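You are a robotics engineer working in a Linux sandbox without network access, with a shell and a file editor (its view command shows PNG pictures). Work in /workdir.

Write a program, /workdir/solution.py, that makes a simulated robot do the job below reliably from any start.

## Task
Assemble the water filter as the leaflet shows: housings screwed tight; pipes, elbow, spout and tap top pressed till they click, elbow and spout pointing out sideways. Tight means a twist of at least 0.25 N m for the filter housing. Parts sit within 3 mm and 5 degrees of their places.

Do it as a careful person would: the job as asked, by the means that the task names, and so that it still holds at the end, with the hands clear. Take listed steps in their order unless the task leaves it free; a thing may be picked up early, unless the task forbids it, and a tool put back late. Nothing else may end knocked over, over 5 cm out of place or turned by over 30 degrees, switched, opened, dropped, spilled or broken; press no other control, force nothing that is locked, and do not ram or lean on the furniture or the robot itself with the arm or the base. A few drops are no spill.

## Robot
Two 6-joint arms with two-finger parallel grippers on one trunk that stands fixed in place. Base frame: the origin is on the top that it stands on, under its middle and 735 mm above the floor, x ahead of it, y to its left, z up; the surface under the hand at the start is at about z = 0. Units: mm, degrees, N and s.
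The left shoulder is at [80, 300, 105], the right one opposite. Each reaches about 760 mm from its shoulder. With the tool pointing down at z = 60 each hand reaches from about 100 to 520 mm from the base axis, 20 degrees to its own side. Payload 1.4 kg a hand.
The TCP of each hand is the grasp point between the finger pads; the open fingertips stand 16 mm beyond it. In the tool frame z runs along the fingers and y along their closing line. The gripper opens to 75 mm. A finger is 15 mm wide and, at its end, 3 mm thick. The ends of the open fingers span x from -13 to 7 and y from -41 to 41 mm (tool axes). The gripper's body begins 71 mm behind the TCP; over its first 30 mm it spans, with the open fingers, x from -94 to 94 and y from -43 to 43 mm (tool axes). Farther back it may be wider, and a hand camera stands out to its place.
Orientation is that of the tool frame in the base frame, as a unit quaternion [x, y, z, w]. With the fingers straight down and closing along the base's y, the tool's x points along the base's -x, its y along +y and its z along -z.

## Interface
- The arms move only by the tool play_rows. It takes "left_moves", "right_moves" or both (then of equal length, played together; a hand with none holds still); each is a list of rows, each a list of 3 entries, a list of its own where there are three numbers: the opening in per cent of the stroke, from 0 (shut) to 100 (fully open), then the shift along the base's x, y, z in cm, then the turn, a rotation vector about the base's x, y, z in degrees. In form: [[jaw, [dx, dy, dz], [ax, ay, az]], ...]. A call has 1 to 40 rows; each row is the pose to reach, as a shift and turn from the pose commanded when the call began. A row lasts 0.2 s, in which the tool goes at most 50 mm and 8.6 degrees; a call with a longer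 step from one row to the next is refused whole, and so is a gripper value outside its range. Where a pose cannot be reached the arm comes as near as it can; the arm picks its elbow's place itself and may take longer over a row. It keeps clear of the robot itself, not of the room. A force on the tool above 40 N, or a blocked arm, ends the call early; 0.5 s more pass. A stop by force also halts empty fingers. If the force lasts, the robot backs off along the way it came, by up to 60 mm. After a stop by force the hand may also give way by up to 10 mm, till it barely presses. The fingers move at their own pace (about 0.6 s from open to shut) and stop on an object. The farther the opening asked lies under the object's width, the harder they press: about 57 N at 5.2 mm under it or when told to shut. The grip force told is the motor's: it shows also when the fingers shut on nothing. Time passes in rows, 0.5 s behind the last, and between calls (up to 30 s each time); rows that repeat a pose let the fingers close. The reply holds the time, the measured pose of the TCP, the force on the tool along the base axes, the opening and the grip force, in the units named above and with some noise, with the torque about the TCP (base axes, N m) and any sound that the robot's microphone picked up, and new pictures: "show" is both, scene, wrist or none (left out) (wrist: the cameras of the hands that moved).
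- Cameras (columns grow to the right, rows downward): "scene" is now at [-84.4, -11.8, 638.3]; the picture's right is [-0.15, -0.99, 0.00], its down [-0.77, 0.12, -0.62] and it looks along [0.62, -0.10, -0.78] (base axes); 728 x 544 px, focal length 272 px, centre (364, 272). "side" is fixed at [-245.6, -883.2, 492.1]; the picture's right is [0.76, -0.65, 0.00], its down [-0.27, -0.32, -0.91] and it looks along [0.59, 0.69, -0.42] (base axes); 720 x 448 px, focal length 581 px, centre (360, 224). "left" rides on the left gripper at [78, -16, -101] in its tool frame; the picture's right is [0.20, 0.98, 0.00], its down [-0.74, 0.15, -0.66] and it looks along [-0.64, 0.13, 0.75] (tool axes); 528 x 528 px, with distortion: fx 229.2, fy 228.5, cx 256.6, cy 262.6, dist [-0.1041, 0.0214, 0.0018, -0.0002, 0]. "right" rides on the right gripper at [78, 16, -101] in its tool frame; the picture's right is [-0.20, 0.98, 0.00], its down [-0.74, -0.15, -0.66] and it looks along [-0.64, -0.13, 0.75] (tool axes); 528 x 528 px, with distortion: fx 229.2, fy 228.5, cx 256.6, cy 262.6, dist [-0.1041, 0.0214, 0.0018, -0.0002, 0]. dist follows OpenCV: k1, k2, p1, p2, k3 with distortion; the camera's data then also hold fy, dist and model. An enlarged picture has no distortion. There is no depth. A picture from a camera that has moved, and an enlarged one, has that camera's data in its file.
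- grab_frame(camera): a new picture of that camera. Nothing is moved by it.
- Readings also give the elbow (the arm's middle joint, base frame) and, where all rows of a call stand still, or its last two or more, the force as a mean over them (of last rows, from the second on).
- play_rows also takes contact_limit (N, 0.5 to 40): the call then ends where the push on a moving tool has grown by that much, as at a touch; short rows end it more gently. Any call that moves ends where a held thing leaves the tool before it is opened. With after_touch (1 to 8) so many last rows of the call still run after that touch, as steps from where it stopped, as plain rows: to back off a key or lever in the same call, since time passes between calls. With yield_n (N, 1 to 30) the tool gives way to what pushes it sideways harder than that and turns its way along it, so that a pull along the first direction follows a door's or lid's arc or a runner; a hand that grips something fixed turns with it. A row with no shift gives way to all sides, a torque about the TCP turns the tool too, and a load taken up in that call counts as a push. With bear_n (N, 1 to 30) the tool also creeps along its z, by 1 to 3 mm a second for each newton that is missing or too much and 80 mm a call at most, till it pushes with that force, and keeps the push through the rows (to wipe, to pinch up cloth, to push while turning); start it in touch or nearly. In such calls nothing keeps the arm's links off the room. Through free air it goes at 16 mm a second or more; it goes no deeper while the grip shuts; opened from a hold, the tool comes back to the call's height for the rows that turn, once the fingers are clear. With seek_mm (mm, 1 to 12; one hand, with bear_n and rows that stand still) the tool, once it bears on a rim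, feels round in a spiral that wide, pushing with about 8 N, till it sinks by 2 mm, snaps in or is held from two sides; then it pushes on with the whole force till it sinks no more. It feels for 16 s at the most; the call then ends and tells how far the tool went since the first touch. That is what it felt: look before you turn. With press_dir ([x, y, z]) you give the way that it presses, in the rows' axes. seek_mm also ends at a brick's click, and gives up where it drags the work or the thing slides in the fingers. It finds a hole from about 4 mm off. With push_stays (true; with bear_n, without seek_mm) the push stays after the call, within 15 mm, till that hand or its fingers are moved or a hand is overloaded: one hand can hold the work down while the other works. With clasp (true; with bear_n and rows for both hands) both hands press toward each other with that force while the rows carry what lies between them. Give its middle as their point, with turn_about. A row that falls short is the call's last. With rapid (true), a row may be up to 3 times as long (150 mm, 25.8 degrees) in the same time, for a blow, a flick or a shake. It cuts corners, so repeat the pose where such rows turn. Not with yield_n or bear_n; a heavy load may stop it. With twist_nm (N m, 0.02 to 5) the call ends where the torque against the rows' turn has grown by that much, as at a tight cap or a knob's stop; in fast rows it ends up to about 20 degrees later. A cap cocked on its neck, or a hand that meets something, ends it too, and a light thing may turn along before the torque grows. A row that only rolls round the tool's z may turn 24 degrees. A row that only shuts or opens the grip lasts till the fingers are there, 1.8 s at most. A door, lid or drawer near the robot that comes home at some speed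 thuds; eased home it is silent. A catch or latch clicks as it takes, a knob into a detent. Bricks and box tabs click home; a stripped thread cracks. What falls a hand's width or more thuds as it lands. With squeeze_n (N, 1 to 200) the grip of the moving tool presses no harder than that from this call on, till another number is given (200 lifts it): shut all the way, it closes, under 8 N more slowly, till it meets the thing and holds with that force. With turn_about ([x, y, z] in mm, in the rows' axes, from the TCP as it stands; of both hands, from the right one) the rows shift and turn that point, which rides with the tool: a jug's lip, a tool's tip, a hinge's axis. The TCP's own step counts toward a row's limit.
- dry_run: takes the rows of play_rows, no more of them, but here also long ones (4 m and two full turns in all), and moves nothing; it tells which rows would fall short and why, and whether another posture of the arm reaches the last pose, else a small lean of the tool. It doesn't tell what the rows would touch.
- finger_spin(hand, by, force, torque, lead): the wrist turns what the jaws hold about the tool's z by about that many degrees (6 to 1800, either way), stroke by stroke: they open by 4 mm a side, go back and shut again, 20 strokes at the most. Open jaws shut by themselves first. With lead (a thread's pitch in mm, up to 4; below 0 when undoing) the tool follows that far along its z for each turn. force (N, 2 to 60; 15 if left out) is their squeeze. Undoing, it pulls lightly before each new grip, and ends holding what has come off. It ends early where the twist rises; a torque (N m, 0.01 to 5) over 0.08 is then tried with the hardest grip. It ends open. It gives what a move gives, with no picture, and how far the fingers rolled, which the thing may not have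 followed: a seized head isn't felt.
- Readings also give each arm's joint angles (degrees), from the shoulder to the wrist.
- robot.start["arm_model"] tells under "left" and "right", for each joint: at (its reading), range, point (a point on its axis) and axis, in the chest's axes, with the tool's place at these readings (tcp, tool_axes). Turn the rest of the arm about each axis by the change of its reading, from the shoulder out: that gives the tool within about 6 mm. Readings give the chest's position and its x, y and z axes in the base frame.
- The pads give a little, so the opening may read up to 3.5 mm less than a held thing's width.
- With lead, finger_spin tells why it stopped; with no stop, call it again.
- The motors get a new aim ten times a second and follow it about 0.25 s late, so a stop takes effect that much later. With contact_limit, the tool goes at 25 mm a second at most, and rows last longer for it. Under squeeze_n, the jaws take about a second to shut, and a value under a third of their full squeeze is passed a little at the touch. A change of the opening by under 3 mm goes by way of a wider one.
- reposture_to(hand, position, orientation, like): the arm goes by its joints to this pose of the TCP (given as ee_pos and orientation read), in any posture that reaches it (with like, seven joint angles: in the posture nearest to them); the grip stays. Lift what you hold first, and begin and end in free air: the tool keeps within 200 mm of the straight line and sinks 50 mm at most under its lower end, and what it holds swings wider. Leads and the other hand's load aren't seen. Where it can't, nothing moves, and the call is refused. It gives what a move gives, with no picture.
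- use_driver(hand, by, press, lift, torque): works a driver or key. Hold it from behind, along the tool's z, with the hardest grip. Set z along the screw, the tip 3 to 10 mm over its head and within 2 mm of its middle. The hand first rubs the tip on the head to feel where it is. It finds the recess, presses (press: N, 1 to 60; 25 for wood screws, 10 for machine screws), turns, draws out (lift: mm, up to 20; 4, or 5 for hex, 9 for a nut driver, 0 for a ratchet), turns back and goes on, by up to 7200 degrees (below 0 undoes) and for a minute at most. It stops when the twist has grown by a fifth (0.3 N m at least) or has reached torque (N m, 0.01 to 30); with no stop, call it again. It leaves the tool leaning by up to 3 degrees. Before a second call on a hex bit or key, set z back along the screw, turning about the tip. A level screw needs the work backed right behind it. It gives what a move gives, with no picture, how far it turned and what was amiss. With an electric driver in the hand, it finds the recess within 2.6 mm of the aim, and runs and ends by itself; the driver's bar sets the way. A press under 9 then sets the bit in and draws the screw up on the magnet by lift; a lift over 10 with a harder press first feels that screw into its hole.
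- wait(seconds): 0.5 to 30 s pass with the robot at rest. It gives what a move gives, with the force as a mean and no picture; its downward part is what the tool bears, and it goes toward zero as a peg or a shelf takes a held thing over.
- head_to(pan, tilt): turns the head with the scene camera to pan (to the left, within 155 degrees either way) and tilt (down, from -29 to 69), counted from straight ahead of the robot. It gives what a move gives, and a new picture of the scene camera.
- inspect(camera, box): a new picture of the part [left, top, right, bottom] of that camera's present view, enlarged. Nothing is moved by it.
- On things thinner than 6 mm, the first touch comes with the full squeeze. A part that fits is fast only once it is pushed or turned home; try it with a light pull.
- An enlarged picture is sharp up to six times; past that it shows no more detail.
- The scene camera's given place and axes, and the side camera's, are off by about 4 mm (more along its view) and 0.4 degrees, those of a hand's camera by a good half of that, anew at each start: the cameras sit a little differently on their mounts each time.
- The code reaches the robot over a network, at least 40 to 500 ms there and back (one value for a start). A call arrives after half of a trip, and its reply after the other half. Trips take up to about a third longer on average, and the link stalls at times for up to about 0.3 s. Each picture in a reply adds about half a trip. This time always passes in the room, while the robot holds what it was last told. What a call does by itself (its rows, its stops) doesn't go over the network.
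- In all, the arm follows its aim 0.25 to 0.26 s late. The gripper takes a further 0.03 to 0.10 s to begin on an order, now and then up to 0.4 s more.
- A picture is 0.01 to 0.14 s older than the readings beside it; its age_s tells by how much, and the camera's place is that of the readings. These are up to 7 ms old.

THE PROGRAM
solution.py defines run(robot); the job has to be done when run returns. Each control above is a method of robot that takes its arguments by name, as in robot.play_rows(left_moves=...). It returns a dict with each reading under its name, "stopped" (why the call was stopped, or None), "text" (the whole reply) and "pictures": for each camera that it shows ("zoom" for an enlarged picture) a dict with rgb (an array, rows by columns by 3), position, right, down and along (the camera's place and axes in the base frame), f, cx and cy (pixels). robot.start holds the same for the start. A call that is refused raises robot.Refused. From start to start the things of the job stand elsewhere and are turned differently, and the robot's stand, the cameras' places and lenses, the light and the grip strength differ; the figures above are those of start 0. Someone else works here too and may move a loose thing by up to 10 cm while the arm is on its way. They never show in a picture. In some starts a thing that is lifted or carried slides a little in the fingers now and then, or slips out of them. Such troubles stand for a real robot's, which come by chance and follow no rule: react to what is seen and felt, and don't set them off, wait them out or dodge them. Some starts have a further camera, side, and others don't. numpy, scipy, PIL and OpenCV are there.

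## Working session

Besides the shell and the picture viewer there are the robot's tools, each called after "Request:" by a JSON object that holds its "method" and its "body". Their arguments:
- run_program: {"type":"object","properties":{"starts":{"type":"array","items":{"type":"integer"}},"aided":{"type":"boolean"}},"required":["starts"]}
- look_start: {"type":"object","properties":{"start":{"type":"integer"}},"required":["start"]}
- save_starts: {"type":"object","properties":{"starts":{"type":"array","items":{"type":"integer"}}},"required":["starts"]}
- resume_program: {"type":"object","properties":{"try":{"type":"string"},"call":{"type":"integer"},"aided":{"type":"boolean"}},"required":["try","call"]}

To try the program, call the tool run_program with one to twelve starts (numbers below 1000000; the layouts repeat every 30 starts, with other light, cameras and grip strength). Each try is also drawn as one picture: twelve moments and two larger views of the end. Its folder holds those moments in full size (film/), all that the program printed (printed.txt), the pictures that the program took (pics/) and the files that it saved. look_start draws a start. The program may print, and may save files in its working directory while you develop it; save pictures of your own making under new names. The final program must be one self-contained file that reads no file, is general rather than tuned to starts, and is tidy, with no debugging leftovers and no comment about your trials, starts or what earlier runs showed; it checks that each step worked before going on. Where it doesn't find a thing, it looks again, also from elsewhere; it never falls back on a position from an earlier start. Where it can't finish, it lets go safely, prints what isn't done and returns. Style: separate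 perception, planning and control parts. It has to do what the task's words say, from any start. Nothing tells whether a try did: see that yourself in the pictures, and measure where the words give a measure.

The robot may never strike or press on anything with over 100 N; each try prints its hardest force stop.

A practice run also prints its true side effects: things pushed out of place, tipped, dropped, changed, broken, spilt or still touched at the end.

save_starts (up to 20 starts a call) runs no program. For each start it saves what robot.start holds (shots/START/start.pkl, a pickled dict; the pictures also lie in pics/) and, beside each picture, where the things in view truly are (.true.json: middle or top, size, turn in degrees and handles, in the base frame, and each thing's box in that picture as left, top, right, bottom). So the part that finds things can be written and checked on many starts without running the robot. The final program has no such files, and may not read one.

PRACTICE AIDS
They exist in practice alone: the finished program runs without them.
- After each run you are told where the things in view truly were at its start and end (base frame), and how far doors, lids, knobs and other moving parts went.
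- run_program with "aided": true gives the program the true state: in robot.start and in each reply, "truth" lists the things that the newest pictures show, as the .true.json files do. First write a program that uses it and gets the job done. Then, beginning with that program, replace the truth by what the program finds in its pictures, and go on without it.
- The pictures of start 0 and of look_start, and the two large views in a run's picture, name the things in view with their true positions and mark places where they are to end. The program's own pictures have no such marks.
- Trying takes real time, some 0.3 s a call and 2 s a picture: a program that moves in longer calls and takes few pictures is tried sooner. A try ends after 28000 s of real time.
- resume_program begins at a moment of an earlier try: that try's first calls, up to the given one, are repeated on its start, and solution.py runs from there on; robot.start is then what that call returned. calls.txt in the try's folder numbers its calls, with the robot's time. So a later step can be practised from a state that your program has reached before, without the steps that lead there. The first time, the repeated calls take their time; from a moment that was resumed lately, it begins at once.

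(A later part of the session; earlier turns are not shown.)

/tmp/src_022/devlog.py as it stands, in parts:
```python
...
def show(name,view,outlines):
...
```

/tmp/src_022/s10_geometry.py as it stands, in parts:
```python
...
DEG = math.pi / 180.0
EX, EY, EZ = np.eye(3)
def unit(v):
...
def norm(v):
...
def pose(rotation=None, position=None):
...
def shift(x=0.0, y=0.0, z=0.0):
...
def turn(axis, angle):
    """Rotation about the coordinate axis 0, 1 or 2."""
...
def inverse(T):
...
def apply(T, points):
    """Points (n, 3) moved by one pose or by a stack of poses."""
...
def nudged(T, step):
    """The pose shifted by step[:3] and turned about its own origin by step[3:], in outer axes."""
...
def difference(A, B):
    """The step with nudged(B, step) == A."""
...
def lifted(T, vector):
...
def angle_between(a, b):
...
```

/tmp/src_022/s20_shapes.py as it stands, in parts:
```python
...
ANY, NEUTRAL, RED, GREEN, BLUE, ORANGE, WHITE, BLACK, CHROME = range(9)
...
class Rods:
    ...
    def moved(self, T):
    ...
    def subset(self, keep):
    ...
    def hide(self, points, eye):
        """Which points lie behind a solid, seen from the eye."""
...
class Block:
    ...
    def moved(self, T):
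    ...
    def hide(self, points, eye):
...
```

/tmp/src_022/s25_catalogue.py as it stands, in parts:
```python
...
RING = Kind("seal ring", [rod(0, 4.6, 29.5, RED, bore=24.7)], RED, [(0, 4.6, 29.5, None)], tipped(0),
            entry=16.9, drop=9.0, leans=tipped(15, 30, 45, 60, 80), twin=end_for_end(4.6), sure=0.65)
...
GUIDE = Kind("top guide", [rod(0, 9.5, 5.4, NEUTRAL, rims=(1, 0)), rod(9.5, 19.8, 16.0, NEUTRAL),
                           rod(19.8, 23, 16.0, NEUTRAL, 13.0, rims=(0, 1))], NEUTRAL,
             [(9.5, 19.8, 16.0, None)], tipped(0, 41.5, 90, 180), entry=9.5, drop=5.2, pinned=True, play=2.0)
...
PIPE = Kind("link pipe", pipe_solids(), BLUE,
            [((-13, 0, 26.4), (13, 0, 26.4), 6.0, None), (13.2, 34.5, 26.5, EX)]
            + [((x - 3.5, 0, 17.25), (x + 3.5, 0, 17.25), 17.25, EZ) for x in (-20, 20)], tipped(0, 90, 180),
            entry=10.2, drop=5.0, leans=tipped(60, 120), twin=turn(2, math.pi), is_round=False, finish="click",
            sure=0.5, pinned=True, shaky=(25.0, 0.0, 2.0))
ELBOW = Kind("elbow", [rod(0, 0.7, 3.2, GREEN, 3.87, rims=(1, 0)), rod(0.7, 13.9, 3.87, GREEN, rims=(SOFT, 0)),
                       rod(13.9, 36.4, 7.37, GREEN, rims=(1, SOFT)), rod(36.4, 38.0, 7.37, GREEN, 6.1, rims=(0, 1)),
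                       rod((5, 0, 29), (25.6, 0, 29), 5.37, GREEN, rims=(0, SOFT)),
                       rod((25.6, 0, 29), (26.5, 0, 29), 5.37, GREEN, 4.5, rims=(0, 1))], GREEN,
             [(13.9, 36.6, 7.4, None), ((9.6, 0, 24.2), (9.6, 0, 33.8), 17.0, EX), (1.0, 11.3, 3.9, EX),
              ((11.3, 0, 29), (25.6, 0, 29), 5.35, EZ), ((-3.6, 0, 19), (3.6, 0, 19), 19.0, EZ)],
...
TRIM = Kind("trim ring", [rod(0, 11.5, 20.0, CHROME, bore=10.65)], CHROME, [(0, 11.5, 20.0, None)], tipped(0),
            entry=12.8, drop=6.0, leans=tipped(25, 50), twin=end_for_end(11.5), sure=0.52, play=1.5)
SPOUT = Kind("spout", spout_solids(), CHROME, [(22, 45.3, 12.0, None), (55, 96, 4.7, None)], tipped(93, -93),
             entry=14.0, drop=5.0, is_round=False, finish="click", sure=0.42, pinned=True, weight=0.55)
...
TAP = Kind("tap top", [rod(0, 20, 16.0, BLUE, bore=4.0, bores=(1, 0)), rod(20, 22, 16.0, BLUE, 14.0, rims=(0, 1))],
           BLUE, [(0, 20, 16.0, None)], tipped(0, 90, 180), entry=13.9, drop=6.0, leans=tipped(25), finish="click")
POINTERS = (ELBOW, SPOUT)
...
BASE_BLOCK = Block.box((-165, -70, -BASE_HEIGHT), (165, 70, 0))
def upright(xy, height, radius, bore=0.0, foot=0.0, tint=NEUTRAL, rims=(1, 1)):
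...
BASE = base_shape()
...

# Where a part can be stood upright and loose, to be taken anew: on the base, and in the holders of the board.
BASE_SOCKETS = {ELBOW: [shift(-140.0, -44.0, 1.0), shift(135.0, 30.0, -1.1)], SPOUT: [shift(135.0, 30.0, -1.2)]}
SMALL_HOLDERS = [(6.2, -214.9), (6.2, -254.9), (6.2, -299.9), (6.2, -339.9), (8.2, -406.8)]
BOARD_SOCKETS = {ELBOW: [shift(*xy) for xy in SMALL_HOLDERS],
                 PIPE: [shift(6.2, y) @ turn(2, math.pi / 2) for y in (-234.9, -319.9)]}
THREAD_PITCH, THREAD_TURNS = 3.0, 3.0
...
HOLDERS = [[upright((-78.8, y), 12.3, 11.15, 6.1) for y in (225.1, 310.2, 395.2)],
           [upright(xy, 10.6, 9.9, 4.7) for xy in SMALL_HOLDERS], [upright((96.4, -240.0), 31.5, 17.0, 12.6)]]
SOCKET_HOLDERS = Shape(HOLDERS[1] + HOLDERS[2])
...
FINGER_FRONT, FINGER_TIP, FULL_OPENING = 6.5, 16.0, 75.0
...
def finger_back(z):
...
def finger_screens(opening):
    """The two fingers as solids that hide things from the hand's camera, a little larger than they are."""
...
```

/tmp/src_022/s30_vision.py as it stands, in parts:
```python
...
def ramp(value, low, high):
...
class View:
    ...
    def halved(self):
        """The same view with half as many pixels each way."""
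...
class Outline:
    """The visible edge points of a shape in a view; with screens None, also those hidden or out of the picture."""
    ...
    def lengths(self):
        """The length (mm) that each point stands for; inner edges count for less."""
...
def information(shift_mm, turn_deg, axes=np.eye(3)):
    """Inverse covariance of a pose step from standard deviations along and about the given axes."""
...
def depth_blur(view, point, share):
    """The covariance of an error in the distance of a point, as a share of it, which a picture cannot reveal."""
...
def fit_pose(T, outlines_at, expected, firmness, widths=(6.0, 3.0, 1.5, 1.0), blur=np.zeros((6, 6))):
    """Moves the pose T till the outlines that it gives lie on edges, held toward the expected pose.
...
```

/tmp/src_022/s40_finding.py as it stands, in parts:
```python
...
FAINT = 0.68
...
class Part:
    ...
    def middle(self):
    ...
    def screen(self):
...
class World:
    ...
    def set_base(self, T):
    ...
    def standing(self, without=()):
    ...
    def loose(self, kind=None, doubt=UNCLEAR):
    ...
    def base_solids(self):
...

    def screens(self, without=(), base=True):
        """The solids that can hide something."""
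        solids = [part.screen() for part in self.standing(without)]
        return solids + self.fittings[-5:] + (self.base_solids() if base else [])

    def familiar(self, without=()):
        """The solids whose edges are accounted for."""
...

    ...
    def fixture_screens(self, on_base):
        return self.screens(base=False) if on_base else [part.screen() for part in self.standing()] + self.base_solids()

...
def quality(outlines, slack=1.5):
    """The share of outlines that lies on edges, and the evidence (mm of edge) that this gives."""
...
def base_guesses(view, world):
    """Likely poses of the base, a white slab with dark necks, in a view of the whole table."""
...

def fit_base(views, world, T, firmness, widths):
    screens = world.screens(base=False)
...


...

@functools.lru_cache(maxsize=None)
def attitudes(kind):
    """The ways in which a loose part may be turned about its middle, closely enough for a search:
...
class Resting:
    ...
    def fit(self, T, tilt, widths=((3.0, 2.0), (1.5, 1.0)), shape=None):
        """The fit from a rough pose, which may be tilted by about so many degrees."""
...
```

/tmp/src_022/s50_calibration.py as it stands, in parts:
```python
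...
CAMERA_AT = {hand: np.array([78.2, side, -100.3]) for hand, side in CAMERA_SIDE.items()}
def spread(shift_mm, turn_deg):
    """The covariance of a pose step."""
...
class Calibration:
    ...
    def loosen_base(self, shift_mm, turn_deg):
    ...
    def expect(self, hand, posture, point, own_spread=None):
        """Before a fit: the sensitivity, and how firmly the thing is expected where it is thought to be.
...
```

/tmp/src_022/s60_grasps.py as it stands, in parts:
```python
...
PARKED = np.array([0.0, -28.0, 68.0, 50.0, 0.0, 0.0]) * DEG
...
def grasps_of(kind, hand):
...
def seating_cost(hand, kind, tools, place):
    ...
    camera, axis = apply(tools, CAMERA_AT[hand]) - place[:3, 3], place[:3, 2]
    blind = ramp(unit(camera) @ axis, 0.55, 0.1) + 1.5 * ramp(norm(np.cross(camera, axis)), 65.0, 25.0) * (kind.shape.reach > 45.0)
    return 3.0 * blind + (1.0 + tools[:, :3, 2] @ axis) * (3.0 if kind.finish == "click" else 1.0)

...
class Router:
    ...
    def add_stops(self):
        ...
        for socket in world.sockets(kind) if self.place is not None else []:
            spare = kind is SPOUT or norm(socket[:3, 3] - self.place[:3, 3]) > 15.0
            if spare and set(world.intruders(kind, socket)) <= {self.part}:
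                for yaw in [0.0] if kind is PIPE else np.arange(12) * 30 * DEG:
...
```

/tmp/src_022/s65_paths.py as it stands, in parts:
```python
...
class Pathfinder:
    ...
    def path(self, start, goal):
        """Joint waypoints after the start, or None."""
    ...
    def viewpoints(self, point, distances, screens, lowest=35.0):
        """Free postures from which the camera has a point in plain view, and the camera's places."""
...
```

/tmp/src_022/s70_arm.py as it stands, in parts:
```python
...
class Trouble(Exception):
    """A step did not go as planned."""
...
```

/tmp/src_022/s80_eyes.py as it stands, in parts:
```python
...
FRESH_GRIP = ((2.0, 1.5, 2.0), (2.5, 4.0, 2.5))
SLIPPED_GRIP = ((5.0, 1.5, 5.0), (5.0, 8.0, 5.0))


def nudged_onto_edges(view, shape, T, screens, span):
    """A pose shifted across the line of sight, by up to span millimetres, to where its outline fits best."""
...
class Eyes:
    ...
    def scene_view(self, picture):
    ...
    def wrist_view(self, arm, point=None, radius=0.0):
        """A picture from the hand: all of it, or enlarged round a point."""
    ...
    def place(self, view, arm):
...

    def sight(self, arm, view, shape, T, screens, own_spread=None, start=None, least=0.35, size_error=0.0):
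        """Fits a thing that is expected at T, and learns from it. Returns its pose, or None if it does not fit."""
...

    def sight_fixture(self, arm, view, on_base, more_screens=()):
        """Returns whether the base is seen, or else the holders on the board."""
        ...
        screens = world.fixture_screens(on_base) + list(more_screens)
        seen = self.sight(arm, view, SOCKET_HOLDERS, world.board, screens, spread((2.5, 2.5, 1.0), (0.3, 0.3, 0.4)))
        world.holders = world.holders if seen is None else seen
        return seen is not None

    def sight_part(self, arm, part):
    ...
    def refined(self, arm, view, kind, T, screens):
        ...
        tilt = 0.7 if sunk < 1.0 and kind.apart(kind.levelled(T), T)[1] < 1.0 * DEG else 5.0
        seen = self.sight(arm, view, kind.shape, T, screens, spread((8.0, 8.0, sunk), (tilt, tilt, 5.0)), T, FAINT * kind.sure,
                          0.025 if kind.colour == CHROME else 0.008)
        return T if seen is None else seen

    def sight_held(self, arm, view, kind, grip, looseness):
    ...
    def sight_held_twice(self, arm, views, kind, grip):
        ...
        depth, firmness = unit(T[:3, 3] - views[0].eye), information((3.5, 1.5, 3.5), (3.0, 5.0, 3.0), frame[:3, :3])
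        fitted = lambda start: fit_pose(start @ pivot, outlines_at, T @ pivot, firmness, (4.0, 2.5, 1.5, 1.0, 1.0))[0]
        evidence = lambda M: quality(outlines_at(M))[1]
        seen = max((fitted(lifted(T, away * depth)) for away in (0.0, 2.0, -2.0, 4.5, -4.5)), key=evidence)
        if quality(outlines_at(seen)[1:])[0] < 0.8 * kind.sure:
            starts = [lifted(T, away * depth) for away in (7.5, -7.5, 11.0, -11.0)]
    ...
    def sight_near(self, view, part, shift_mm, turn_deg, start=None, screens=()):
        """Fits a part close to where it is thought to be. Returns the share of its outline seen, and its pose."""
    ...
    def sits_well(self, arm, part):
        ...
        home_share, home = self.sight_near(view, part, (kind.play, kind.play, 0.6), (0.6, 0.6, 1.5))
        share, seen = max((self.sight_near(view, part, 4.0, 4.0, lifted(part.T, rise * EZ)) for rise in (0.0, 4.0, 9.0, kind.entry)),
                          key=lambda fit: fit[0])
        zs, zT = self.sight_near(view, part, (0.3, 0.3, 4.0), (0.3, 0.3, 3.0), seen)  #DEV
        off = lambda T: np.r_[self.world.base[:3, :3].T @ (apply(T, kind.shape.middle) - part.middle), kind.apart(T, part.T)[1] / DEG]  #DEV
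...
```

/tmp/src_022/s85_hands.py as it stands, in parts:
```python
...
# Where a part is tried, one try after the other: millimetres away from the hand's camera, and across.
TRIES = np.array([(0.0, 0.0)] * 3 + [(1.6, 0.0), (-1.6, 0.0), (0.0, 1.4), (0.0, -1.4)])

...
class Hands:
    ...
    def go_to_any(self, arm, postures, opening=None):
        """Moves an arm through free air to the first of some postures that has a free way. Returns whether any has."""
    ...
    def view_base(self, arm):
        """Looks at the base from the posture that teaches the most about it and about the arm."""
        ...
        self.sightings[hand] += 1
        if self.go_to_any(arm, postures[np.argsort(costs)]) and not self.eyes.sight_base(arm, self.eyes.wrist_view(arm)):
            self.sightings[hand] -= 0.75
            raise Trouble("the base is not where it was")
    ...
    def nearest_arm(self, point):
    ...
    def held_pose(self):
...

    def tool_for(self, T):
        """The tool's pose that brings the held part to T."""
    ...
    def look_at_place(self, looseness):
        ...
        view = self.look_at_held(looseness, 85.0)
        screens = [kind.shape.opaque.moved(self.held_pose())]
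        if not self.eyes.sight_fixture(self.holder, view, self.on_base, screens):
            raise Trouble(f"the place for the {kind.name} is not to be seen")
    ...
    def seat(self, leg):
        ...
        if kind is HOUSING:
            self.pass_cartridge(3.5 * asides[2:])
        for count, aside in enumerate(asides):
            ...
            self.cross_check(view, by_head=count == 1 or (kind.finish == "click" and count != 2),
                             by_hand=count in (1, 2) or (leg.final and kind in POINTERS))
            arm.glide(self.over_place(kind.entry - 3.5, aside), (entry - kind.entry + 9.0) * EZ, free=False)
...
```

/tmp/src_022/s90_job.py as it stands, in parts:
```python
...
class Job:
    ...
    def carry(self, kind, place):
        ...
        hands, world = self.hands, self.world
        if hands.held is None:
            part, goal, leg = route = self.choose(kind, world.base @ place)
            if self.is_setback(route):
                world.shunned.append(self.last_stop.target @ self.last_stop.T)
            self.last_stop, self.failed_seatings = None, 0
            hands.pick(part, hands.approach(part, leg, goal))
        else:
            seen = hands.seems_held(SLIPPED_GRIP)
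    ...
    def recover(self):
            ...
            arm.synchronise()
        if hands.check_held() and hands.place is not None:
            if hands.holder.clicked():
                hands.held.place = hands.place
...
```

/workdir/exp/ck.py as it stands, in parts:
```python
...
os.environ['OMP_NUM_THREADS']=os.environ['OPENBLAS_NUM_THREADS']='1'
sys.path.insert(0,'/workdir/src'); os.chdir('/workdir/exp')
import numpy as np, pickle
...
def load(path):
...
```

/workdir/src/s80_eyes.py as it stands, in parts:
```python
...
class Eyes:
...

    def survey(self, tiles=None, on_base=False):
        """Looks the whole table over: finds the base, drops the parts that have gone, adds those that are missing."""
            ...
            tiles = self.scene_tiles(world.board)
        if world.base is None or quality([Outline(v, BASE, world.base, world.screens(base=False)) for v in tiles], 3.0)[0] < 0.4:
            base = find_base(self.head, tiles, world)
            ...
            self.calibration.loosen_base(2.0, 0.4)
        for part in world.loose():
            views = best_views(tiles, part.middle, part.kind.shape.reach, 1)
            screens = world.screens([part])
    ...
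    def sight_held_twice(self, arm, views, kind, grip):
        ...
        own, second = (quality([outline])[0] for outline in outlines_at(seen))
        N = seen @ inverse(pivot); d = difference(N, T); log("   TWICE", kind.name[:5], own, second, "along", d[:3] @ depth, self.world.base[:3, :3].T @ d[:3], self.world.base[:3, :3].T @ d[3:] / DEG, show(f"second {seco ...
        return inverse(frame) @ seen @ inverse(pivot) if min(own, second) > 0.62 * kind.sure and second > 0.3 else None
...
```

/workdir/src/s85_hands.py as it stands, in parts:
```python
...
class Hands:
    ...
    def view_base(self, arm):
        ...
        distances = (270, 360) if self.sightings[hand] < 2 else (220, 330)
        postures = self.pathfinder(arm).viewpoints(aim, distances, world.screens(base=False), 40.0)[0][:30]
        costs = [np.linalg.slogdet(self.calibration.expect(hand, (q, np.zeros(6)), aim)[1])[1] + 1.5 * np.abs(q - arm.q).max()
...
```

```bash
cd /workdir && cat > /tmp/e1.py <<'EOF'
import sys; sys.path.insert(0,'/workdir/exp')
from ed import *
# 1 spout holder
sub('s25_catalogue.py','''BOARD_SOCKETS = {ELBOW: [shift(*xy) for xy in SMALL_HOLDERS],
''','''SPOUT_HOLDER = (96.4, -240.0)
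BOARD_SOCKETS = {ELBOW: [shift(*xy) for xy in SMALL_HOLDERS], SPOUT: [shift(*SPOUT_HOLDER)],
''')
sub('s25_catalogue.py','[upright((96.4, -240.0), 31.5, 17.0, 12.6)]]','[upright(SPOUT_HOLDER, 31.5, 17.0, 12.6)]]')
sub('s25_catalogue.py','# Where a part can be stood upright and loose, to be taken anew: on the base, and in the holders of the board.','# Where a part may stand upright and loose: on the base, and in the holders of the board.')
sub('s60_grasps.py','''            spare = kind is SPOUT or norm(socket[:3, 3] - self.place[:3, 3]) > 15.0
            if spare and set''','''            # Only the spout is stood loose in its own place, and nowhere else.
            own = norm(socket[:3, 3] - self.place[:3, 3]) < 15.0
            if own == (kind is SPOUT) and set''')
# 2 base
sub('s40_finding.py','''    def familiar(self, without=()):''','''    def base_screens(self, T):
        """The solids that can hide the base if it stands at T, with the fitted parts on it."""
        poses = [part.T if part.place is None else T @ part.place for part in self.standing()]
        return [part.kind.shape.opaque.moved(P) for part, P in zip(self.standing(), poses)] + self.fittings[-5:]

    def familiar(self, without=()):''')
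sub('s40_finding.py','''    def screens(self, without=(), base=True):
        """The solids that can hide something."""
        solids = [part.screen() for part in self.standing(without)]
        return solids + self.fittings[-5:] + (self.base_solids() if base else [])
''','''    def screens(self, without=()):
        """The solids that can hide something."""
        return [part.screen() for part in self.standing(without)] + self.fittings[-5:] + self.base_solids()
''')
sub('s40_finding.py','''        return self.screens(base=False) if on_base else''','''        return self.base_screens(self.base) if on_base else''')
cut('s40_finding.py','def fit_base(','@functools.lru_cache(maxsize=None)\ndef attitudes','''def fit_base(views, world, T, widths):
    """The pose of the base from a rough one, the share of its outline seen, and the evidence."""
    outlines_at = lambda T: [Outline(view, BASE, T, world.base_screens(T)) for view in views]
    T = fit_pose(T, outlines_at, T, information((15.0, 15.0, 2.0), (1.2, 1.2, 5.0)), widths)[0]
    return T, *quality(outlines_at(T))


def find_base(wide, views, world):
    """The pose of the base, or None. Once it is known, it is looked for where it was first."""
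    halves, guesses = [view.halved() for view in views], base_guesses(wide, world)
    if world.base is not None:
        T, share, _ = fit_base(views, world, world.base, (8.0, 5.0, 3.0, 1.5, 1.0))
        if share > 0.5:
            return T
        guesses = [T] + [G for G in guesses if angle_between(G[:3, 0], world.base[:3, 0]) < 45 * DEG]
        guesses += [world.base @ shift(x, y) for x, y in itertools.product((-25, 0, 25), repeat=2)]
    fits = [fit_base(halves, world, T, (8.0, 5.0, 3.0, 1.5)) for T in guesses]
    T, share, _ = fit_base(views, world, max(fits, key=lambda fit: fit[2])[0], (3.0, 1.5, 1.0))
    return T if share > (0.4 if world.base is None else 0.33) else None


''')
cut('s80_eyes.py','        if world.base is None or quality(','        for part in world.loose():\n            views = best_views','''        self.locate_base(tiles)
''')
sub('s80_eyes.py','''    def survey(self, tiles=None, on_base=False):''','''    def locate_base(self, tiles):
        """Finds the base. Later on, the hands know better where it is, unless it has clearly moved."""
        world, corners = self.world, BASE_BLOCK.corners
        base = find_base(self.head, tiles, world)
        if base is None:
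            raise Trouble("the base is not to be seen")
        log("   base by head", 0 if world.base is None else norm(apply(base, corners) - apply(world.base, corners)).max())  #DEV
        if world.base is None or norm(apply(base, corners) - apply(world.base, corners)).max() > 8.0:
            self.calibration.loosen_base(*((2.0, 0.4) if world.base is None else (4.0, 1.0)))
            world.set_base(base)

    def survey(self, tiles=None, on_base=False):''')
sub('s80_eyes.py','Outline(views[1], BASE, self.world.base, self.world.screens(base=False), 9)','Outline(views[1], BASE, self.world.base, self.world.fixture_screens(True), 9)')
sub('s85_hands.py','viewpoints(aim, distances, world.screens(base=False), 40.0)','viewpoints(aim, distances, world.base_screens(world.base), 40.0)')
EOF
python3 /tmp/e1.py; grep -n "base=False" src/*.py exp/t2.py; sed -n 85,100p src/s20_shapes.py; sed -n 168,268p src/s30_vision.py; sed -n 70,98p src/s65_paths.py
```

```text
src/s40_finding.py:427:    def __init__(self, views, world, on_base=False):
src/s80_eyes.py:100:    def survey(self, tiles=None, on_base=False):
src/s80_eyes.py:165:        screens = self.world.screens(base=False) + list(more_screens)
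class Block:
    """A convex solid, by its corners and as the half spaces normal . x <= offset."""

    def __init__(self, corners, planes=None):
        self.corners = np.asarray(corners, float)
        if planes is None:
            faces = np.unique(ConvexHull(self.corners).equations.round(5), axis=0)
            planes = faces[:, :3], -faces[:, 3]
        self.normals, self.offsets = planes

    @staticmethod
    def box(low, high):
        return Block(list(itertools.product(*zip(low, high))))

    def moved(self, T):
        normals = self.normals @ T[:3, :3].T


class Outline:
    """The visible edge points of a shape in a view; with screens None, also those hidden or out of the picture."""

    def __init__(self, view, shape, T, screens=(), spacing=5.0):
        size = view.pixel_size(apply(T, shape.middle))
        step = 2.0 ** (round(2 * math.log2(np.clip(spacing * size, 0.7, 8.0))) / 2)
        local, tangents, outward, tints, bounds = shape.outline(apply(inverse(T), view.eye), step)
        points, R = apply(T, local), T[:3, :3]
        around = view.project(points[:, None] + 0.1 * np.r_[np.zeros((1, 3)), np.eye(3)])
        pixels, slopes = around[:, 0], (around[:, 1:] - around[:, :1]) / 0.1
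        along = np.einsum("nk,nkj->nj", tangents @ R.T, slopes)
        normals = unit(np.c_[along[:, 1], -along[:, 0]])
        pull = np.einsum("nkj,nj->nk", slopes, normals)
        flip = np.where(np.sum(pull * (outward @ R.T), 1) < 0, -1.0, 1.0)[:, None]
        weights = np.clip(norm(along) * size, 0.15, 1.0)
        keep = (points - view.eye) @ view.T[:3, 2] > 10.0
        if screens is not None:
            keep &= view.inside(pixels)
            keep[keep] = ~view.hidden(points[keep] + 1.5 * unit(view.eye - points[keep]), screens)
        self.view, self.size, self.step = view, size, step
        self.share = weights[keep].sum() / max(weights.sum(), 1e-6)
        self.local, self.points, self.pixels = local[keep], points[keep], pixels[keep]
        self.normals, self.pull = (normals * flip)[keep], (pull * flip)[keep]
        in_shadow = np.select([tints == WHITE, tints == ORANGE], [NEUTRAL, ANY], tints)
        tints = np.where(norm(points - view.eye) < 140.0, in_shadow, tints)
        self.tints, self.bounds, self.weights = tints[keep], bounds[keep], weights[keep]

    def __len__(self):
        return len(self.pixels)

    def edges(self, span):
        """Edge crests along each normal within span pixels: offsets and how far they can be trusted."""
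        shiny = (self.tints == CHROME) & self.bounds
        beyond = 3 + round(2.5 / self.size) if shiny.any() else 0
        steps, count = np.arange(-span - 1, span + 2 + beyond), 2 * span + 1
        pixels = self.pixels[:, None] + steps[:, None] * self.normals[:, None]
        gx, gy = (sample(g, pixels) for g in self.view.gradients())
        nx, ny = (self.normals[:, k, None, None].astype(np.float32) for k in (0, 1))
        across, along = norm(gx * nx + gy * ny), norm(gx * ny - gy * nx)
        before, here, after = (across[:, k:k + count] for k in range(3))
        crest = (here > before) & (here >= after)
        offsets = steps[1:count + 1] + crest * (after - before) / np.maximum(2 * (2 * here - before - after), 1e-9)
        trust = crest * saturate(here) * ramp(along[:, 1:count + 1] / (here + 1e-9), 0.9, 0.4)
        if beyond:
            # Chrome is full of mirrored edges: its true border has a calm background beside it.
            unrest = np.max([across[shiny, k:k + count] for k in range(4, beyond + 3)], 0)
            trust[shiny] *= 0.15 + 0.85 * ramp(unrest / (here[shiny] + 0.01), 1.1, 0.45)
        tints = set(self.tints.tolist()) - {ANY, CHROME}
        if tints:
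            colours = sample(self.view.colours(), pixels[:, 1:count + 1] - 2.0 * self.normals[:, None])
            for tint in tints:
                rows = self.tints == tint
                trust[rows] *= 0.15 + 0.85 * tint_likeness(colours[rows], tint)
        return offsets, trust

    def support(self, slack=1.5):
        """For each point, how well an edge of the picture runs through it."""
        if not len(self):
            return np.zeros(0)
        offsets, trust = self.edges(int(2 * slack) + 1)
        return (trust * np.exp(-0.5 * (offsets / slack) ** 2)).max(1)

    def lengths(self):
        """The length (mm) that each point stands for; inner edges count for less."""
        return self.weights * np.where(self.bounds, 1.0, 0.6) * self.step

    def rate(self, support):
        """From the support of each point (..., n) to a share. The weakest third of the outline, by place
        or by direction, counts extra, so that a mere pair of straight lines does not pass for a part."""
        lengths, offsets = self.lengths(), self.pixels - self.pixels.mean(0)
        axis = np.linalg.eigh(offsets.T @ offsets)[1][:, 1]
        along = offsets @ axis
        place = np.minimum(3 * (along - along.min()) / (np.ptp(along) + 1e-6), 2).astype(int)
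        way = np.round(np.arctan2(self.normals @ axis, self.normals @ (-axis[1], axis[0])) / math.pi * 3).astype(int) % 3
        groups = np.c_[np.ones(len(self)), np.eye(3)[place], np.eye(3)[way]] * lengths[:, None]
        groups = groups[:, groups.sum(0) > 0.07 * lengths.sum()]
        shares = support @ (groups / (groups.sum(0) + 0.5)).astype(np.float32)
        return (0.6 * shares[..., 0] + 0.4 * shares.min(-1)) * lengths.sum() / (lengths.sum() + 8.0)

    def tally(self, slack=1.5):
        """The length (mm) of the outline that lies on edges, and its whole visible length."""
        if len(self) < 4:
            return np.zeros(2)
        return np.array([self.rate(self.support(slack)), 1.0]) * self.lengths().sum()

    def search(self, shifts, maps):
        """The score on a view's edge maps for each shift (pixels) of the whole outline."""
        if len(self) < 4:
            return np.zeros(len(shifts))
        bins = np.round(np.arctan2(self.normals[:, 1], self.normals[:, 0]) / math.pi * BINS).astype(np.int32) % BINS
        width, height = self.view.size
        x, y = (np.round(self.pixels[:, k]).astype(np.int32) + np.round(shifts[:, k, None]).astype(np.int32)
                for k in (0, 1))
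        found = maps.reshape(-1)[(bins * height + y.clip(0, height - 1)) * width + x.clip(0, width - 1)]
        found[(x < 0) | (x >= width) | (y < 0) | (y >= height)] = 60
        return self.rate(found) / 255


def information(shift_mm, turn_deg, axes=np.eye(3)):
            if cost < best[0]:
                best = min(best, (cost + self.edge_cost(via, b, least), [a, via, b, goal]), key=lambda entry: entry[0])
        return best[1] if best[0] < NEVER else None

    def viewpoints(self, point, distances, screens, lowest=35.0):
        """Free postures from which the camera has a point in plain view, and the camera's places."""
        count, random, hand = 2500, self.random, self.around.hand
        height, heading = np.arcsin(random.uniform(math.sin(lowest * DEG), 1.0, count)), random.uniform(0, 2 * math.pi, count)
        away = np.c_[np.cos(height) * np.cos(heading), np.cos(height) * np.sin(heading), np.sin(height)]
        eyes = point + away * random.uniform(*distances, (count, 1))
        sight = frame_along(unit((-0.3, -0.004 * CAMERA_SIDE[hand], 1.0)))
        facing = turn(2, heading) @ turn(1, -math.pi / 2 - height) @ turn(2, random.uniform(0, 2 * math.pi, count))
        tools = pose(facing[:, :3, :3] @ sight.T, eyes) @ pose(position=-CAMERA_AT[hand])
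        q, margin = self.arm.solve(tools)
        some = np.nonzero(margin > 7 * DEG)[0][:150]
        some = some[self.room(q[some])[0] > 20.0]
        some = [k for k in some if not any(screen.hide(point[None] + 30.0 * away[k], eyes[k])[0] for screen in screens)]
        return q[some], eyes[some]


def hidden_cost(kind, T, eye, screens):
    """From 0 to 1, for how much of a part's lower end is hidden from a camera, and of its tip if it has to point a way."""
    seen = ~np.any([screen.hide(apply(T, kind.hull), eye) for screen in screens], 0)
    cost = ramp(np.average(seen, weights=1.0 / (kind.hull[:, 2] + 15.0)), 0.8, 0.25)
    tip = kind.hull[:, 0] > 0.6 * kind.hull[:, 0].max()
    return cost + 0.6 * ramp(seen[tip].mean(), 0.8, 0.2) * (kind in POINTERS)


class Survey:
```

```bash
cd /workdir && cat > /tmp/e2.py <<'EOF'
import sys; sys.path.insert(0,'/workdir/exp')
from ed import *
cut('s80_eyes.py','    def sight(self, arm, view, shape, T, screens','    def sight_fixture(','''    def sighting(self, arm, view, shape, T, screens, own_spread=None, start=None, size_error=0.0):
        """Fits a thing that is expected at T. It counts as not seen if it would lie farther off than can be."""
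        centred = pose(position=shape.middle)
        expected = T @ centred
        slopes, firmness = self.calibration.expect(arm.hand, arm.posture, expected[:3, 3], own_spread)
        doubt = math.sqrt(np.linalg.eigvalsh(np.linalg.inv(firmness)[:3, :3]).max())
        if start is None:
            start = nudged_onto_edges(view, shape, T, screens, np.clip(3.0 * doubt, 5.0, 45.0))
        outlines_at = lambda M: [Outline(view, shape, M @ inverse(centred), screens)]
        widths = (8.0, 5.0, 3.0, 2.0, 1.3, 1.0) if doubt > 4.0 else (4.0, 2.5, 1.5, 1.0)
        seen, gained = fit_pose(start @ centred, outlines_at, expected, firmness, widths,
                                depth_blur(view, expected[:3, 3], size_error))
        share, surprise = quality(outlines_at(seen))[0], difference(seen, expected)
        log("   sight", share, "chi", round(surprise @ firmness @ surprise), surprise[:3], surprise[3:] / DEG, show(f"sight {share:.2f}", view, outlines_at(seen)))  #DEV
        plausible = surprise @ firmness @ surprise < 60.0
        return Sighting(share * plausible, seen @ inverse(centred), (slopes, firmness, surprise, gained))

    def learn(self, arm, view, sighting):
        """Corrects the arm, the base and the view by a sighting. Returns the thing's pose as it is then known."""
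        before, centred = view.T, pose(position=BASE.middle)
        base_step = self.calibration.learn(*sighting.lesson)
        self.world.set_base(nudged(self.world.base @ centred, base_step) @ inverse(centred))
        self.place(view, arm)
        return view.T @ inverse(before) @ sighting.T

    def sight_base(self, arm, view, more_screens=()):
        """Returns whether the base is seen, be it some way off where it was, as far as it is in view at all."""
        T = self.world.base
        screens = self.world.base_screens(T) + list(more_screens)
        if Outline(view, BASE, T, screens).lengths().sum() < 60.0:
            return True
        best = self.sighting(arm, view, BASE, T, screens)
        if best.share < 0.5:
            covariance = self.calibration.covariance.copy()
            self.calibration.loosen_base((10.0, 10.0, 2.0), (1.2, 1.2, 3.0))
            starts = [T] + [nudged_onto_edges(view, BASE, T, screens, span) for span in (12.0, 30.0)]
            moved = max((self.sighting(arm, view, BASE, T, screens, start=start) for start in starts), key=lambda fit: fit.share)
            if moved.share > max(best.share + 0.12, 0.38):
                log("  MOVED base", best.share, moved.share, difference(moved.T, T)[:3], difference(moved.T, T)[3:] / DEG)  #DEV
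                best = moved
            else:
                self.calibration.covariance = covariance
        if best.share < (0.28 if more_screens else 0.35):
            return False
        self.learn(arm, view, best)
        return True

''')
sub('s80_eyes.py','''        seen = self.sight(arm, view, SOCKET_HOLDERS, world.board, screens, spread((2.5, 2.5, 1.0), (0.3, 0.3, 0.4)))
        world.holders = world.holders if seen is None else seen
        return seen is not None
''','''        sighting = self.sighting(arm, view, SOCKET_HOLDERS, world.board, screens, spread((2.5, 2.5, 1.0), (0.3, 0.3, 0.4)))
        if sighting.share > 0.35:
            world.holders = self.learn(arm, view, sighting)
        return sighting.share > 0.35
''')
sub('s80_eyes.py','''        seen = self.sight(arm, view, kind.shape, T, screens, spread((8.0, 8.0, sunk), (tilt, tilt, 5.0)), T, FAINT * kind.sure,
                          0.025 if kind.colour == CHROME else 0.008)
        return T if seen is None else seen
''','''        sighting = self.sighting(arm, view, kind.shape, T, screens, spread((8.0, 8.0, sunk), (tilt, tilt, 5.0)), T,
                                 0.025 if kind.colour == CHROME else 0.008)
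        return self.learn(arm, view, sighting) if sighting.share > FAINT * kind.sure else T
''')
sub('s80_eyes.py','''SLIPPED_GRIP = ((5.0, 1.5, 5.0), (5.0, 8.0, 5.0))
''','''SLIPPED_GRIP = ((5.0, 1.5, 5.0), (5.0, 8.0, 5.0))
# The share of a thing's outline that a hand's camera sees, its pose, and what that tells the calibration.
Sighting = collections.namedtuple("Sighting", "share T lesson")
''')
# 5
sub('s80_eyes.py','''        fitted = lambda start: fit_pose(start @ pivot, outlines_at, T @ pivot, firmness, (4.0, 2.5, 1.5, 1.0, 1.0))[0]
        evidence = lambda M: quality(outlines_at(M))[1]
        seen = max((fitted(lifted(T, away * depth)) for away in (0.0, 2.0, -2.0, 4.5, -4.5)), key=evidence)
''','''        starts = [lifted(T, away * depth) for away in (0.0, 2.0, -2.0, 4.5, -4.5)]
        if kind in POINTERS:
            # It may have rolled between the pads, which a single camera can miss.
            roll = np.r_[0, 0, 0, 7.0 * DEG * T[:3, 2]]
            firmness = np.linalg.inv(np.linalg.inv(firmness) + np.outer(roll, roll))
            starts += list(T @ turn(2, np.array([10.0, -10.0, 22.0, -22.0]) * DEG))
        fitted = lambda start: fit_pose(start @ pivot, outlines_at, T @ pivot, firmness, (4.0, 2.5, 1.5, 1.0, 1.0))[0]
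        evidence = lambda M: quality(outlines_at(M))[1]
        seen = max(map(fitted, starts), key=evidence)
''')
# 8
sub('s80_eyes.py','''        share, seen = max((self.sight_near(view, part, 4.0, 4.0, lifted(part.T, rise * EZ)) for rise in (0.0, 4.0, 9.0, kind.entry)),
                          key=lambda fit: fit[0])
''','''        others = [self.sight_near(view, part, 4.0, 4.0, lifted(part.T, rise * EZ)) for rise in (0.0, 4.0, 9.0, kind.entry)]
        possible = [(share, T) for share, T in others if apply(T, kind.shape.middle)[2] > part.middle[2] - 1.2]
        share, seen = max([(home_share, home)] + possible, key=lambda fit: fit[0])
''')
# 7
sub('s85_hands.py','(0.0, 1.4), (0.0, -1.4)])','(0.0, 1.4), (0.0, -1.4), (3.2, 0.0), (-3.2, 0.0)])')
sub('s85_hands.py','self.pass_cartridge(3.5 * asides[2:])','self.pass_cartridge(3.5 * asides[2:7])')
sub('s85_hands.py','''by_hand=count in (1, 2) or (leg.final and kind in POINTERS))''','''by_hand=2 if leg.final and kind in POINTERS and count < 3 else count in (1, 2))''')
sub('s60_grasps.py','''    blind = ramp(unit(camera) @ axis, 0.55, 0.1) + 1.5 * ramp(norm(np.cross(camera, axis)), 65.0, 25.0) * (kind.shape.reach > 45.0)
    return 3.0 * blind +''','''    level = np.interp(unit(camera) @ axis, (0.05, 0.25, 0.55), (6.0, 2.0, 0.0))
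    steep = 4.5 * ramp(norm(np.cross(camera, axis)), 65.0, 25.0) * (kind.shape.reach > 45.0)
    return level + steep +''')
# 3
sub('s85_hands.py','''        if self.go_to_any(arm, postures[np.argsort(costs)]) and not self.eyes.sight_base(arm, self.eyes.wrist_view(arm)):
''','''        moved = self.go_to_any(arm, postures[np.argsort(costs)])
        if moved and not self.eyes.sight_base(arm, self.eyes.wrist_view(arm), self.held_screens()):
''')
sub('s85_hands.py','''    def tool_for(self, T):''','''    def held_screens(self):
        return [] if self.held is None else [self.held.kind.shape.opaque.moved(self.held_pose())]

    def tool_for(self, T):''')
sub('s85_hands.py','''        screens = [kind.shape.opaque.moved(self.held_pose())]
        if not self.eyes.sight_fixture''','''        screens = self.held_screens()
        if not self.eyes.sight_fixture''')
sub('s90_job.py','''        if hands.check_held() and hands.place is not None:
''','''        at_base = hands.place is not None and hands.on_base
        if hands.check_held() and hands.place is not None:
''')
sub('s90_job.py','''        if hands.held is None:
            self.account_for_parts()
        return True
''','''        if hands.held is None:
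            self.account_for_parts()
        if at_base:
            hands.calibration.loosen_base((4.0, 4.0, 1.0), (0.5, 0.5, 1.5))
            hands.view_base(hands.holder or hands.nearest_arm(self.world.base[:3, 3]))
        return True
''')
EOF
python3 /tmp/e2.py; head -22 src/s10_geometry.py; grep -n "\.sight(" src/*.py; grep -n "def turn" -A 11 src/s10_geometry.py
```

```text
import contextlib
import copy
import functools
import itertools
import math
import re
import time  #DEV

import cv2
import numpy as np
from scipy.spatial import ConvexHull
from scipy.spatial.transform import Rotation

# ======================================================================================
# GEOMETRY: poses are 4 x 4 matrices in millimetres; most helpers take stacks of them.
# ======================================================================================

DEG = math.pi / 180.0
EX, EY, EZ = np.eye(3)


def unit(v):
43:def turn(axis, angle):
44-    """Rotation about the coordinate axis 0, 1 or 2."""
45-    angle = np.asarray(angle, float)
46-    out = np.zeros(angle.shape + (4, 4))
47-    i, j = (axis + 1) % 3, (axis + 2) % 3
48-    out[..., axis, axis] = out[..., 3, 3] = 1.0
49-    out[..., i, i] = out[..., j, j] = np.cos(angle)
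50-    out[..., j, i], out[..., i, j] = np.sin(angle), -np.sin(angle)
51-    return out
52-
53-
54-def inverse(T):
```

```bash
cd /workdir && sed -i 's/^import contextlib$/import collections\nimport contextlib/' src/s10_geometry.py && cd exp && cat > g6.py <<'EOF'
from ck import *
for kind in (ELBOW,PIPE,SPOUT,GUIDE,TAP,TRIM,RING):
    g=grasps_of(kind,'left')
    x,y,z=np.moveaxis(apply(inverse(g.T),kind.shape.skin),-1,0)
    inway=(z<FINGER_TIP-0.5)&(z>-42)&(x<FINGER_FRONT-0.5)&(x>finger_back(z)+0.5)
    over=np.where(inway,np.abs(y)-g.width[:,None]/2,-9).max(1)
    print(kind.name,len(g),[(t,int((over>t).sum())) for t in (0.3,0.6,1,2,3)])
    if kind is ELBOW:
        for w in np.unique(g.width):
            s=g.width==w; print('  w',w,s.sum(),[(t,int((over[s]>t).sum())) for t in (0.3,0.6,1,2,3)])
        s=np.abs(g.width-14.8)<0.1
        phi=np.round(np.degrees(np.arccos(np.abs(g.T[:,0,1]))))
        for p in np.unique(phi[s]): print('   phi',p,(s&(phi==p)).sum(),(s&(phi==p)&(over>0.3)).sum())
        tip=kind.shape.skin[kind.shape.skin[:,0]>18]
        vis=[]
        for T,w in zip(g.T,g.width):
            P=apply(inverse(T),tip); eye=CAMERA_AT['left']
            scr=finger_screens(round(w))+[kind.body.subset(slice(2)).moved(inverse(T))]
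            vis.append(1-np.any([b.hide(P,eye) for b in scr],0).mean())
        vis=np.array(vis)
        for w in np.unique(g.width):
            s=(g.width==w)&(over<0.3); print('  vis w',w,np.histogram(vis[s],[0,.1,.3,.5,.7,1.01])[0])
EOF
python3 g6.py; cat plan6.py
```

```text
elbow 1340 [(0.3, 24), (0.6, 24), (1, 20), (2, 14), (3, 12)]
  w 7.8 94 [(0.3, 18), (0.6, 18), (1, 14), (2, 14), (3, 12)]
  w 10.7 82 [(0.3, 0), (0.6, 0), (1, 0), (2, 0), (3, 0)]
  w 14.8 588 [(0.3, 6), (0.6, 6), (1, 6), (2, 0), (3, 0)]
  w 34.0 288 [(0.3, 0), (0.6, 0), (1, 0), (2, 0), (3, 0)]
  w 38.0 288 [(0.3, 0), (0.6, 0), (1, 0), (2, 0), (3, 0)]
   phi 30.0 16 0
   phi 60.0 188 6
   phi 90.0 384 0
  vis w 7.8 [ 2  3  2  2 67]
  vis w 10.7 [ 0  0  2 80  0]
  vis w 14.8 [125  36  27  57 337]
  vis w 34.0 [  0   0   0   0 288]
  vis w 38.0 [ 14  10   6  14 244]
link pipe 1468 [(0.3, 414), (0.6, 90), (1, 90), (2, 48), (3, 2)]
spout 1785 [(0.3, 30), (0.6, 30), (1, 30), (2, 24), (3, 24)]
top guide 144 [(0.3, 0), (0.6, 0), (1, 0), (2, 0), (3, 0)]
tap top 192 [(0.3, 0), (0.6, 0), (1, 0), (2, 0), (3, 0)]
trim ring 240 [(0.3, 0), (0.6, 0), (1, 0), (2, 0), (3, 0)]
seal ring 240 [(0.3, 0), (0.6, 0), (1, 0), (2, 0), (3, 0)]
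"""closed-loop planning with Job.choose on synthetic layouts: plan6.py step first count"""
from plan2 import *
class H:
    def verify(s,*a): pass
    def examine(s,*a): pass
    def nearest_arm(s,*a): pass
class E: pass
def stub(W):
    job=Job.__new__(Job); job.arms={h:A(h) for h in HANDS}; job.hands=H(); job.eyes=E(); job.eyes.world=W; return job
J.log=lambda *a:None
def synth2(seed,step):
    rng=np.random.default_rng(seed); W=world(seed%10); yb=W.board[1,3]; W.parts=[]
    if seed%5>=3:
        W.base=None
        while True:
            B=shift(rng.uniform(245,545),yb+rng.uniform(-80,100),48.7)@turn(2,rng.uniform(0,2*math.pi) if rng.random()<.6 else rng.choice([0,math.pi])+rng.normal()*.2)
            P=apply(B,np.array(list(itertools.product(np.linspace(-165,165,12),np.linspace(-70,70,6),(-25,0)))))
            if W.obstacles().gaps(P).min()>4: break
        W.set_base(B)
    for k,pl in STEPS[:step]:
        p=Part(k,W.base@pl); p.place=pl; W.parts.append(p)
    for k,_ in STEPS[step:]:
        for _ in range(999):
            left=k in (SEDIMENT,CARBON,RESIN,GUIDE,HOUSING)
            xy=np.array([rng.uniform(125,560),yb+(rng.uniform(-30,540) if left else rng.uniform(-540,30))])
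            rests=k.rests[:2] if k in(ELBOW,HOUSING) else k.rests
            T=on_floor(W,k,turn(2,rng.uniform(0,6.28))@rests[rng.integers(len(rests))],xy)
            if free(W,k,T,gap=3.): W.parts.append(Part(k,T)); break
    return W,rng
def simulate(W,rng,step):
    job=stub(W); kind,place=STEPS[step]; d=''; last=None
    for n in range(10):
        job.last_stop=last
        try: p,goal,leg=job.choose(kind,W.base@place)
        except Trouble:
            p=W.loose(kind)[0]
            return False,d+(' Xroute' if any(Router(W,job.arms,p,W.base@place,slack=4.).can_take() for p in W.loose(kind)) else ' Xtake')+f' {p.middle.round()} up{p.T[2,:3].round(1)} yb{W.board[1,3]:.0f}'
        if last is not None and goal is not None and leg.cost>last.cost-2: W.shunned.append(last.target@last.T)
        tl=lambda T:angle_between((T@leg.T)[:3,2],-EZ)/DEG
        d+=f" {'B:'+p.kind.name[:4] if goal is None else ''}{leg.hand[0].upper()}{leg.cost:.0f}({tl(leg.source):.0f}>{tl(leg.target):.0f}{'S'*leg.seated}){'!'*int(leg.slack/2)}"
        if leg.final: return True,d
        last=leg if goal is not None else None
        if leg.seated: p.T=leg.target@turn(2,rng.normal()*3*DEG*(p.kind is not PIPE)); p.T=W.settled(p)
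        else:
            m=apply(leg.target,p.kind.shape.middle)
            p.T=on_floor(W,p.kind,turn(2,rng.normal()*3*DEG)@p.kind.levelled(leg.target),m[:2]+rng.normal(size=2)*2)
    return False,d+' Xloop'
if __name__=='__main__':
  first,count=map(int,sys.argv[2:4])
  for step in map(int,sys.argv[1].split(',')):
    bad=0; t0=time.time(); legs=[]; sl=0
    for seed in range(first,first+count):
        W,rng=synth2(seed,step); t1=time.time(); ok,d=simulate(W,rng,step); bad+=not ok; legs.append(d.count('(')); sl+='!' in d
        if not ok or legs[-1]>3 or len(sys.argv)>4: print(' ',seed,f"base {W.base[:2,3].round()} yaw {math.atan2(W.base[1,0],W.base[0,0])/DEG:.0f}",d,f'{time.time()-t1:.0f}s',flush=True)
    print(step,STEPS[step][0].name,'bad',bad,'of',count,'legs',np.bincount(legs),'slack',sl,f'{time.time()-t0:.0f}s',flush=True)
```

```bash
cd /workdir/exp && cat > sb2.py <<'EOF'
from tb import *
import time
def tiles_from(run,first):
    return [(f,j) for f,j in pics(run) if int(os.path.basename(f).split('_')[0])>=first][:8]
run=sys.argv[1]; job=at(run,int(sys.argv[2])); W=job.world; E=job.eyes
for a in job.arms.values(): a.q=PARKED
sc=sorted(glob.glob(f'/workdir/runs/{run}/pics/*_scene.json'),key=lambda f:int(os.path.basename(f).split('_')[0]))
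print([os.path.basename(f)[:-11] for f in sc][:30])
for k in sys.argv[3:]:
    f=sc[int(k)]; n=int(os.path.basename(f).split('_')[0])
    head=E.scene_view(pic(f,json.load(open(f)))); tiles=[E.scene_view(pic(*p)) for p in tiles_from(run,n)]
    t=time.time(); T=find_base(head,tiles,W)
    print(n,None if T is None else (difference(T,W.base)*[1,1,1,57,57,57],round(quality([Outline(v,BASE,T,W.base_screens(T)) for v in tiles])[0],2),norm(apply(T,BASE_BLOCK.corners)-apply(W.base,BASE_BLOCK.corners)).max()),round(time.time()-t,1),'s')
EOF
python3 sb2.py 022_start36 15 3 4 5; grep -n "STEP\|TROUBLE" ../runs/022_start57/log.txt | cut -c1-150 | tail -22; grep TRUTH ../runs/022_start{36,57}/log.txt | cut -c1-100
```

```text
['000', '007', '008', '278', '728', '737', '748', '757', '768', '777', '788', '797', '808', '817', '828', '837', '848', '857', '868', '877', '888', '897', '908', '917', '928', '937', '948', '957', '968', '977']
278 (array([ 5.8,  1.3, -0.9, -0.4, -0.2, -0.8]), np.float64(0.81), np.float64(8.446378279571455)) 0.5 s
728 (array([ 8. , 33.1, -1.4, -0.6, -0.2,  0.8]), np.float64(0.75), np.float64(36.51037544660252)) 1.5 s
737 (array([ 8. , 33.1, -1.4, -0.6, -0.2,  0.8]), np.float64(0.75), np.float64(36.50265717747405)) 1.5 s
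229:STEP 8 top guide [call 227 t 478 cpu 51 mem 320]
254:STEP 9 housing [call 244 t 507 cpu 53 mem 320]
331:STEP 10 housing [call 331 t 700 cpu 56 mem 320]
429:STEP 11 housing [call 437 t 932 cpu 60 mem 320]
515:STEP 12 link pipe [call 532 t 1146 cpu 64 mem 320]
539:STEP 13 link pipe [call 549 t 1180 cpu 66 mem 320]
565:STEP 14 elbow [call 568 t 1220 cpu 68 mem 320]
591: TROUBLE the elbow has moved in the fingers [call 594 t 1294 cpu 84 mem 320]
634: TROUBLE the elbow has moved in the fingers [call 641 t 1391 cpu 93 mem 320]
651: TROUBLE the left arm fell short of a pose [call 664 t 1419 cpu 98 mem 320]
732: TROUBLE the elbow does not go in [call 743 t 1561 cpu 116 mem 320]
733: TROUBLE the base is not to be seen [call 756 t 1569 cpu 118 mem 320]
800: TROUBLE the elbow does not come to stand over its place [call 811 t 1688 cpu 136 mem 320]
801: TROUBLE the base is not to be seen [call 825 t 1701 cpu 137 mem 320]
809: TROUBLE the elbow has moved in the fingers [call 829 t 1722 cpu 146 mem 320]
810: TROUBLE the base is not to be seen [call 843 t 1737 cpu 147 mem 320]
818:STEP 15 trim ring [call 854 t 1769 cpu 149 mem 320]
843:STEP 16 spout [call 877 t 1826 cpu 152 mem 320]
927: TROUBLE the spout does not go in [call 937 t 1929 cpu 157 mem 538]
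966: TROUBLE the spout does not sit in its place [call 981 t 2005 cpu 166 mem 538]
1018:STEP 17 tap top [call 1026 t 2068 cpu 169 mem 538]
1043: TROUBLE the tap top has moved in the fingers [call 1053 t 2130 cpu 173 mem 538]
```

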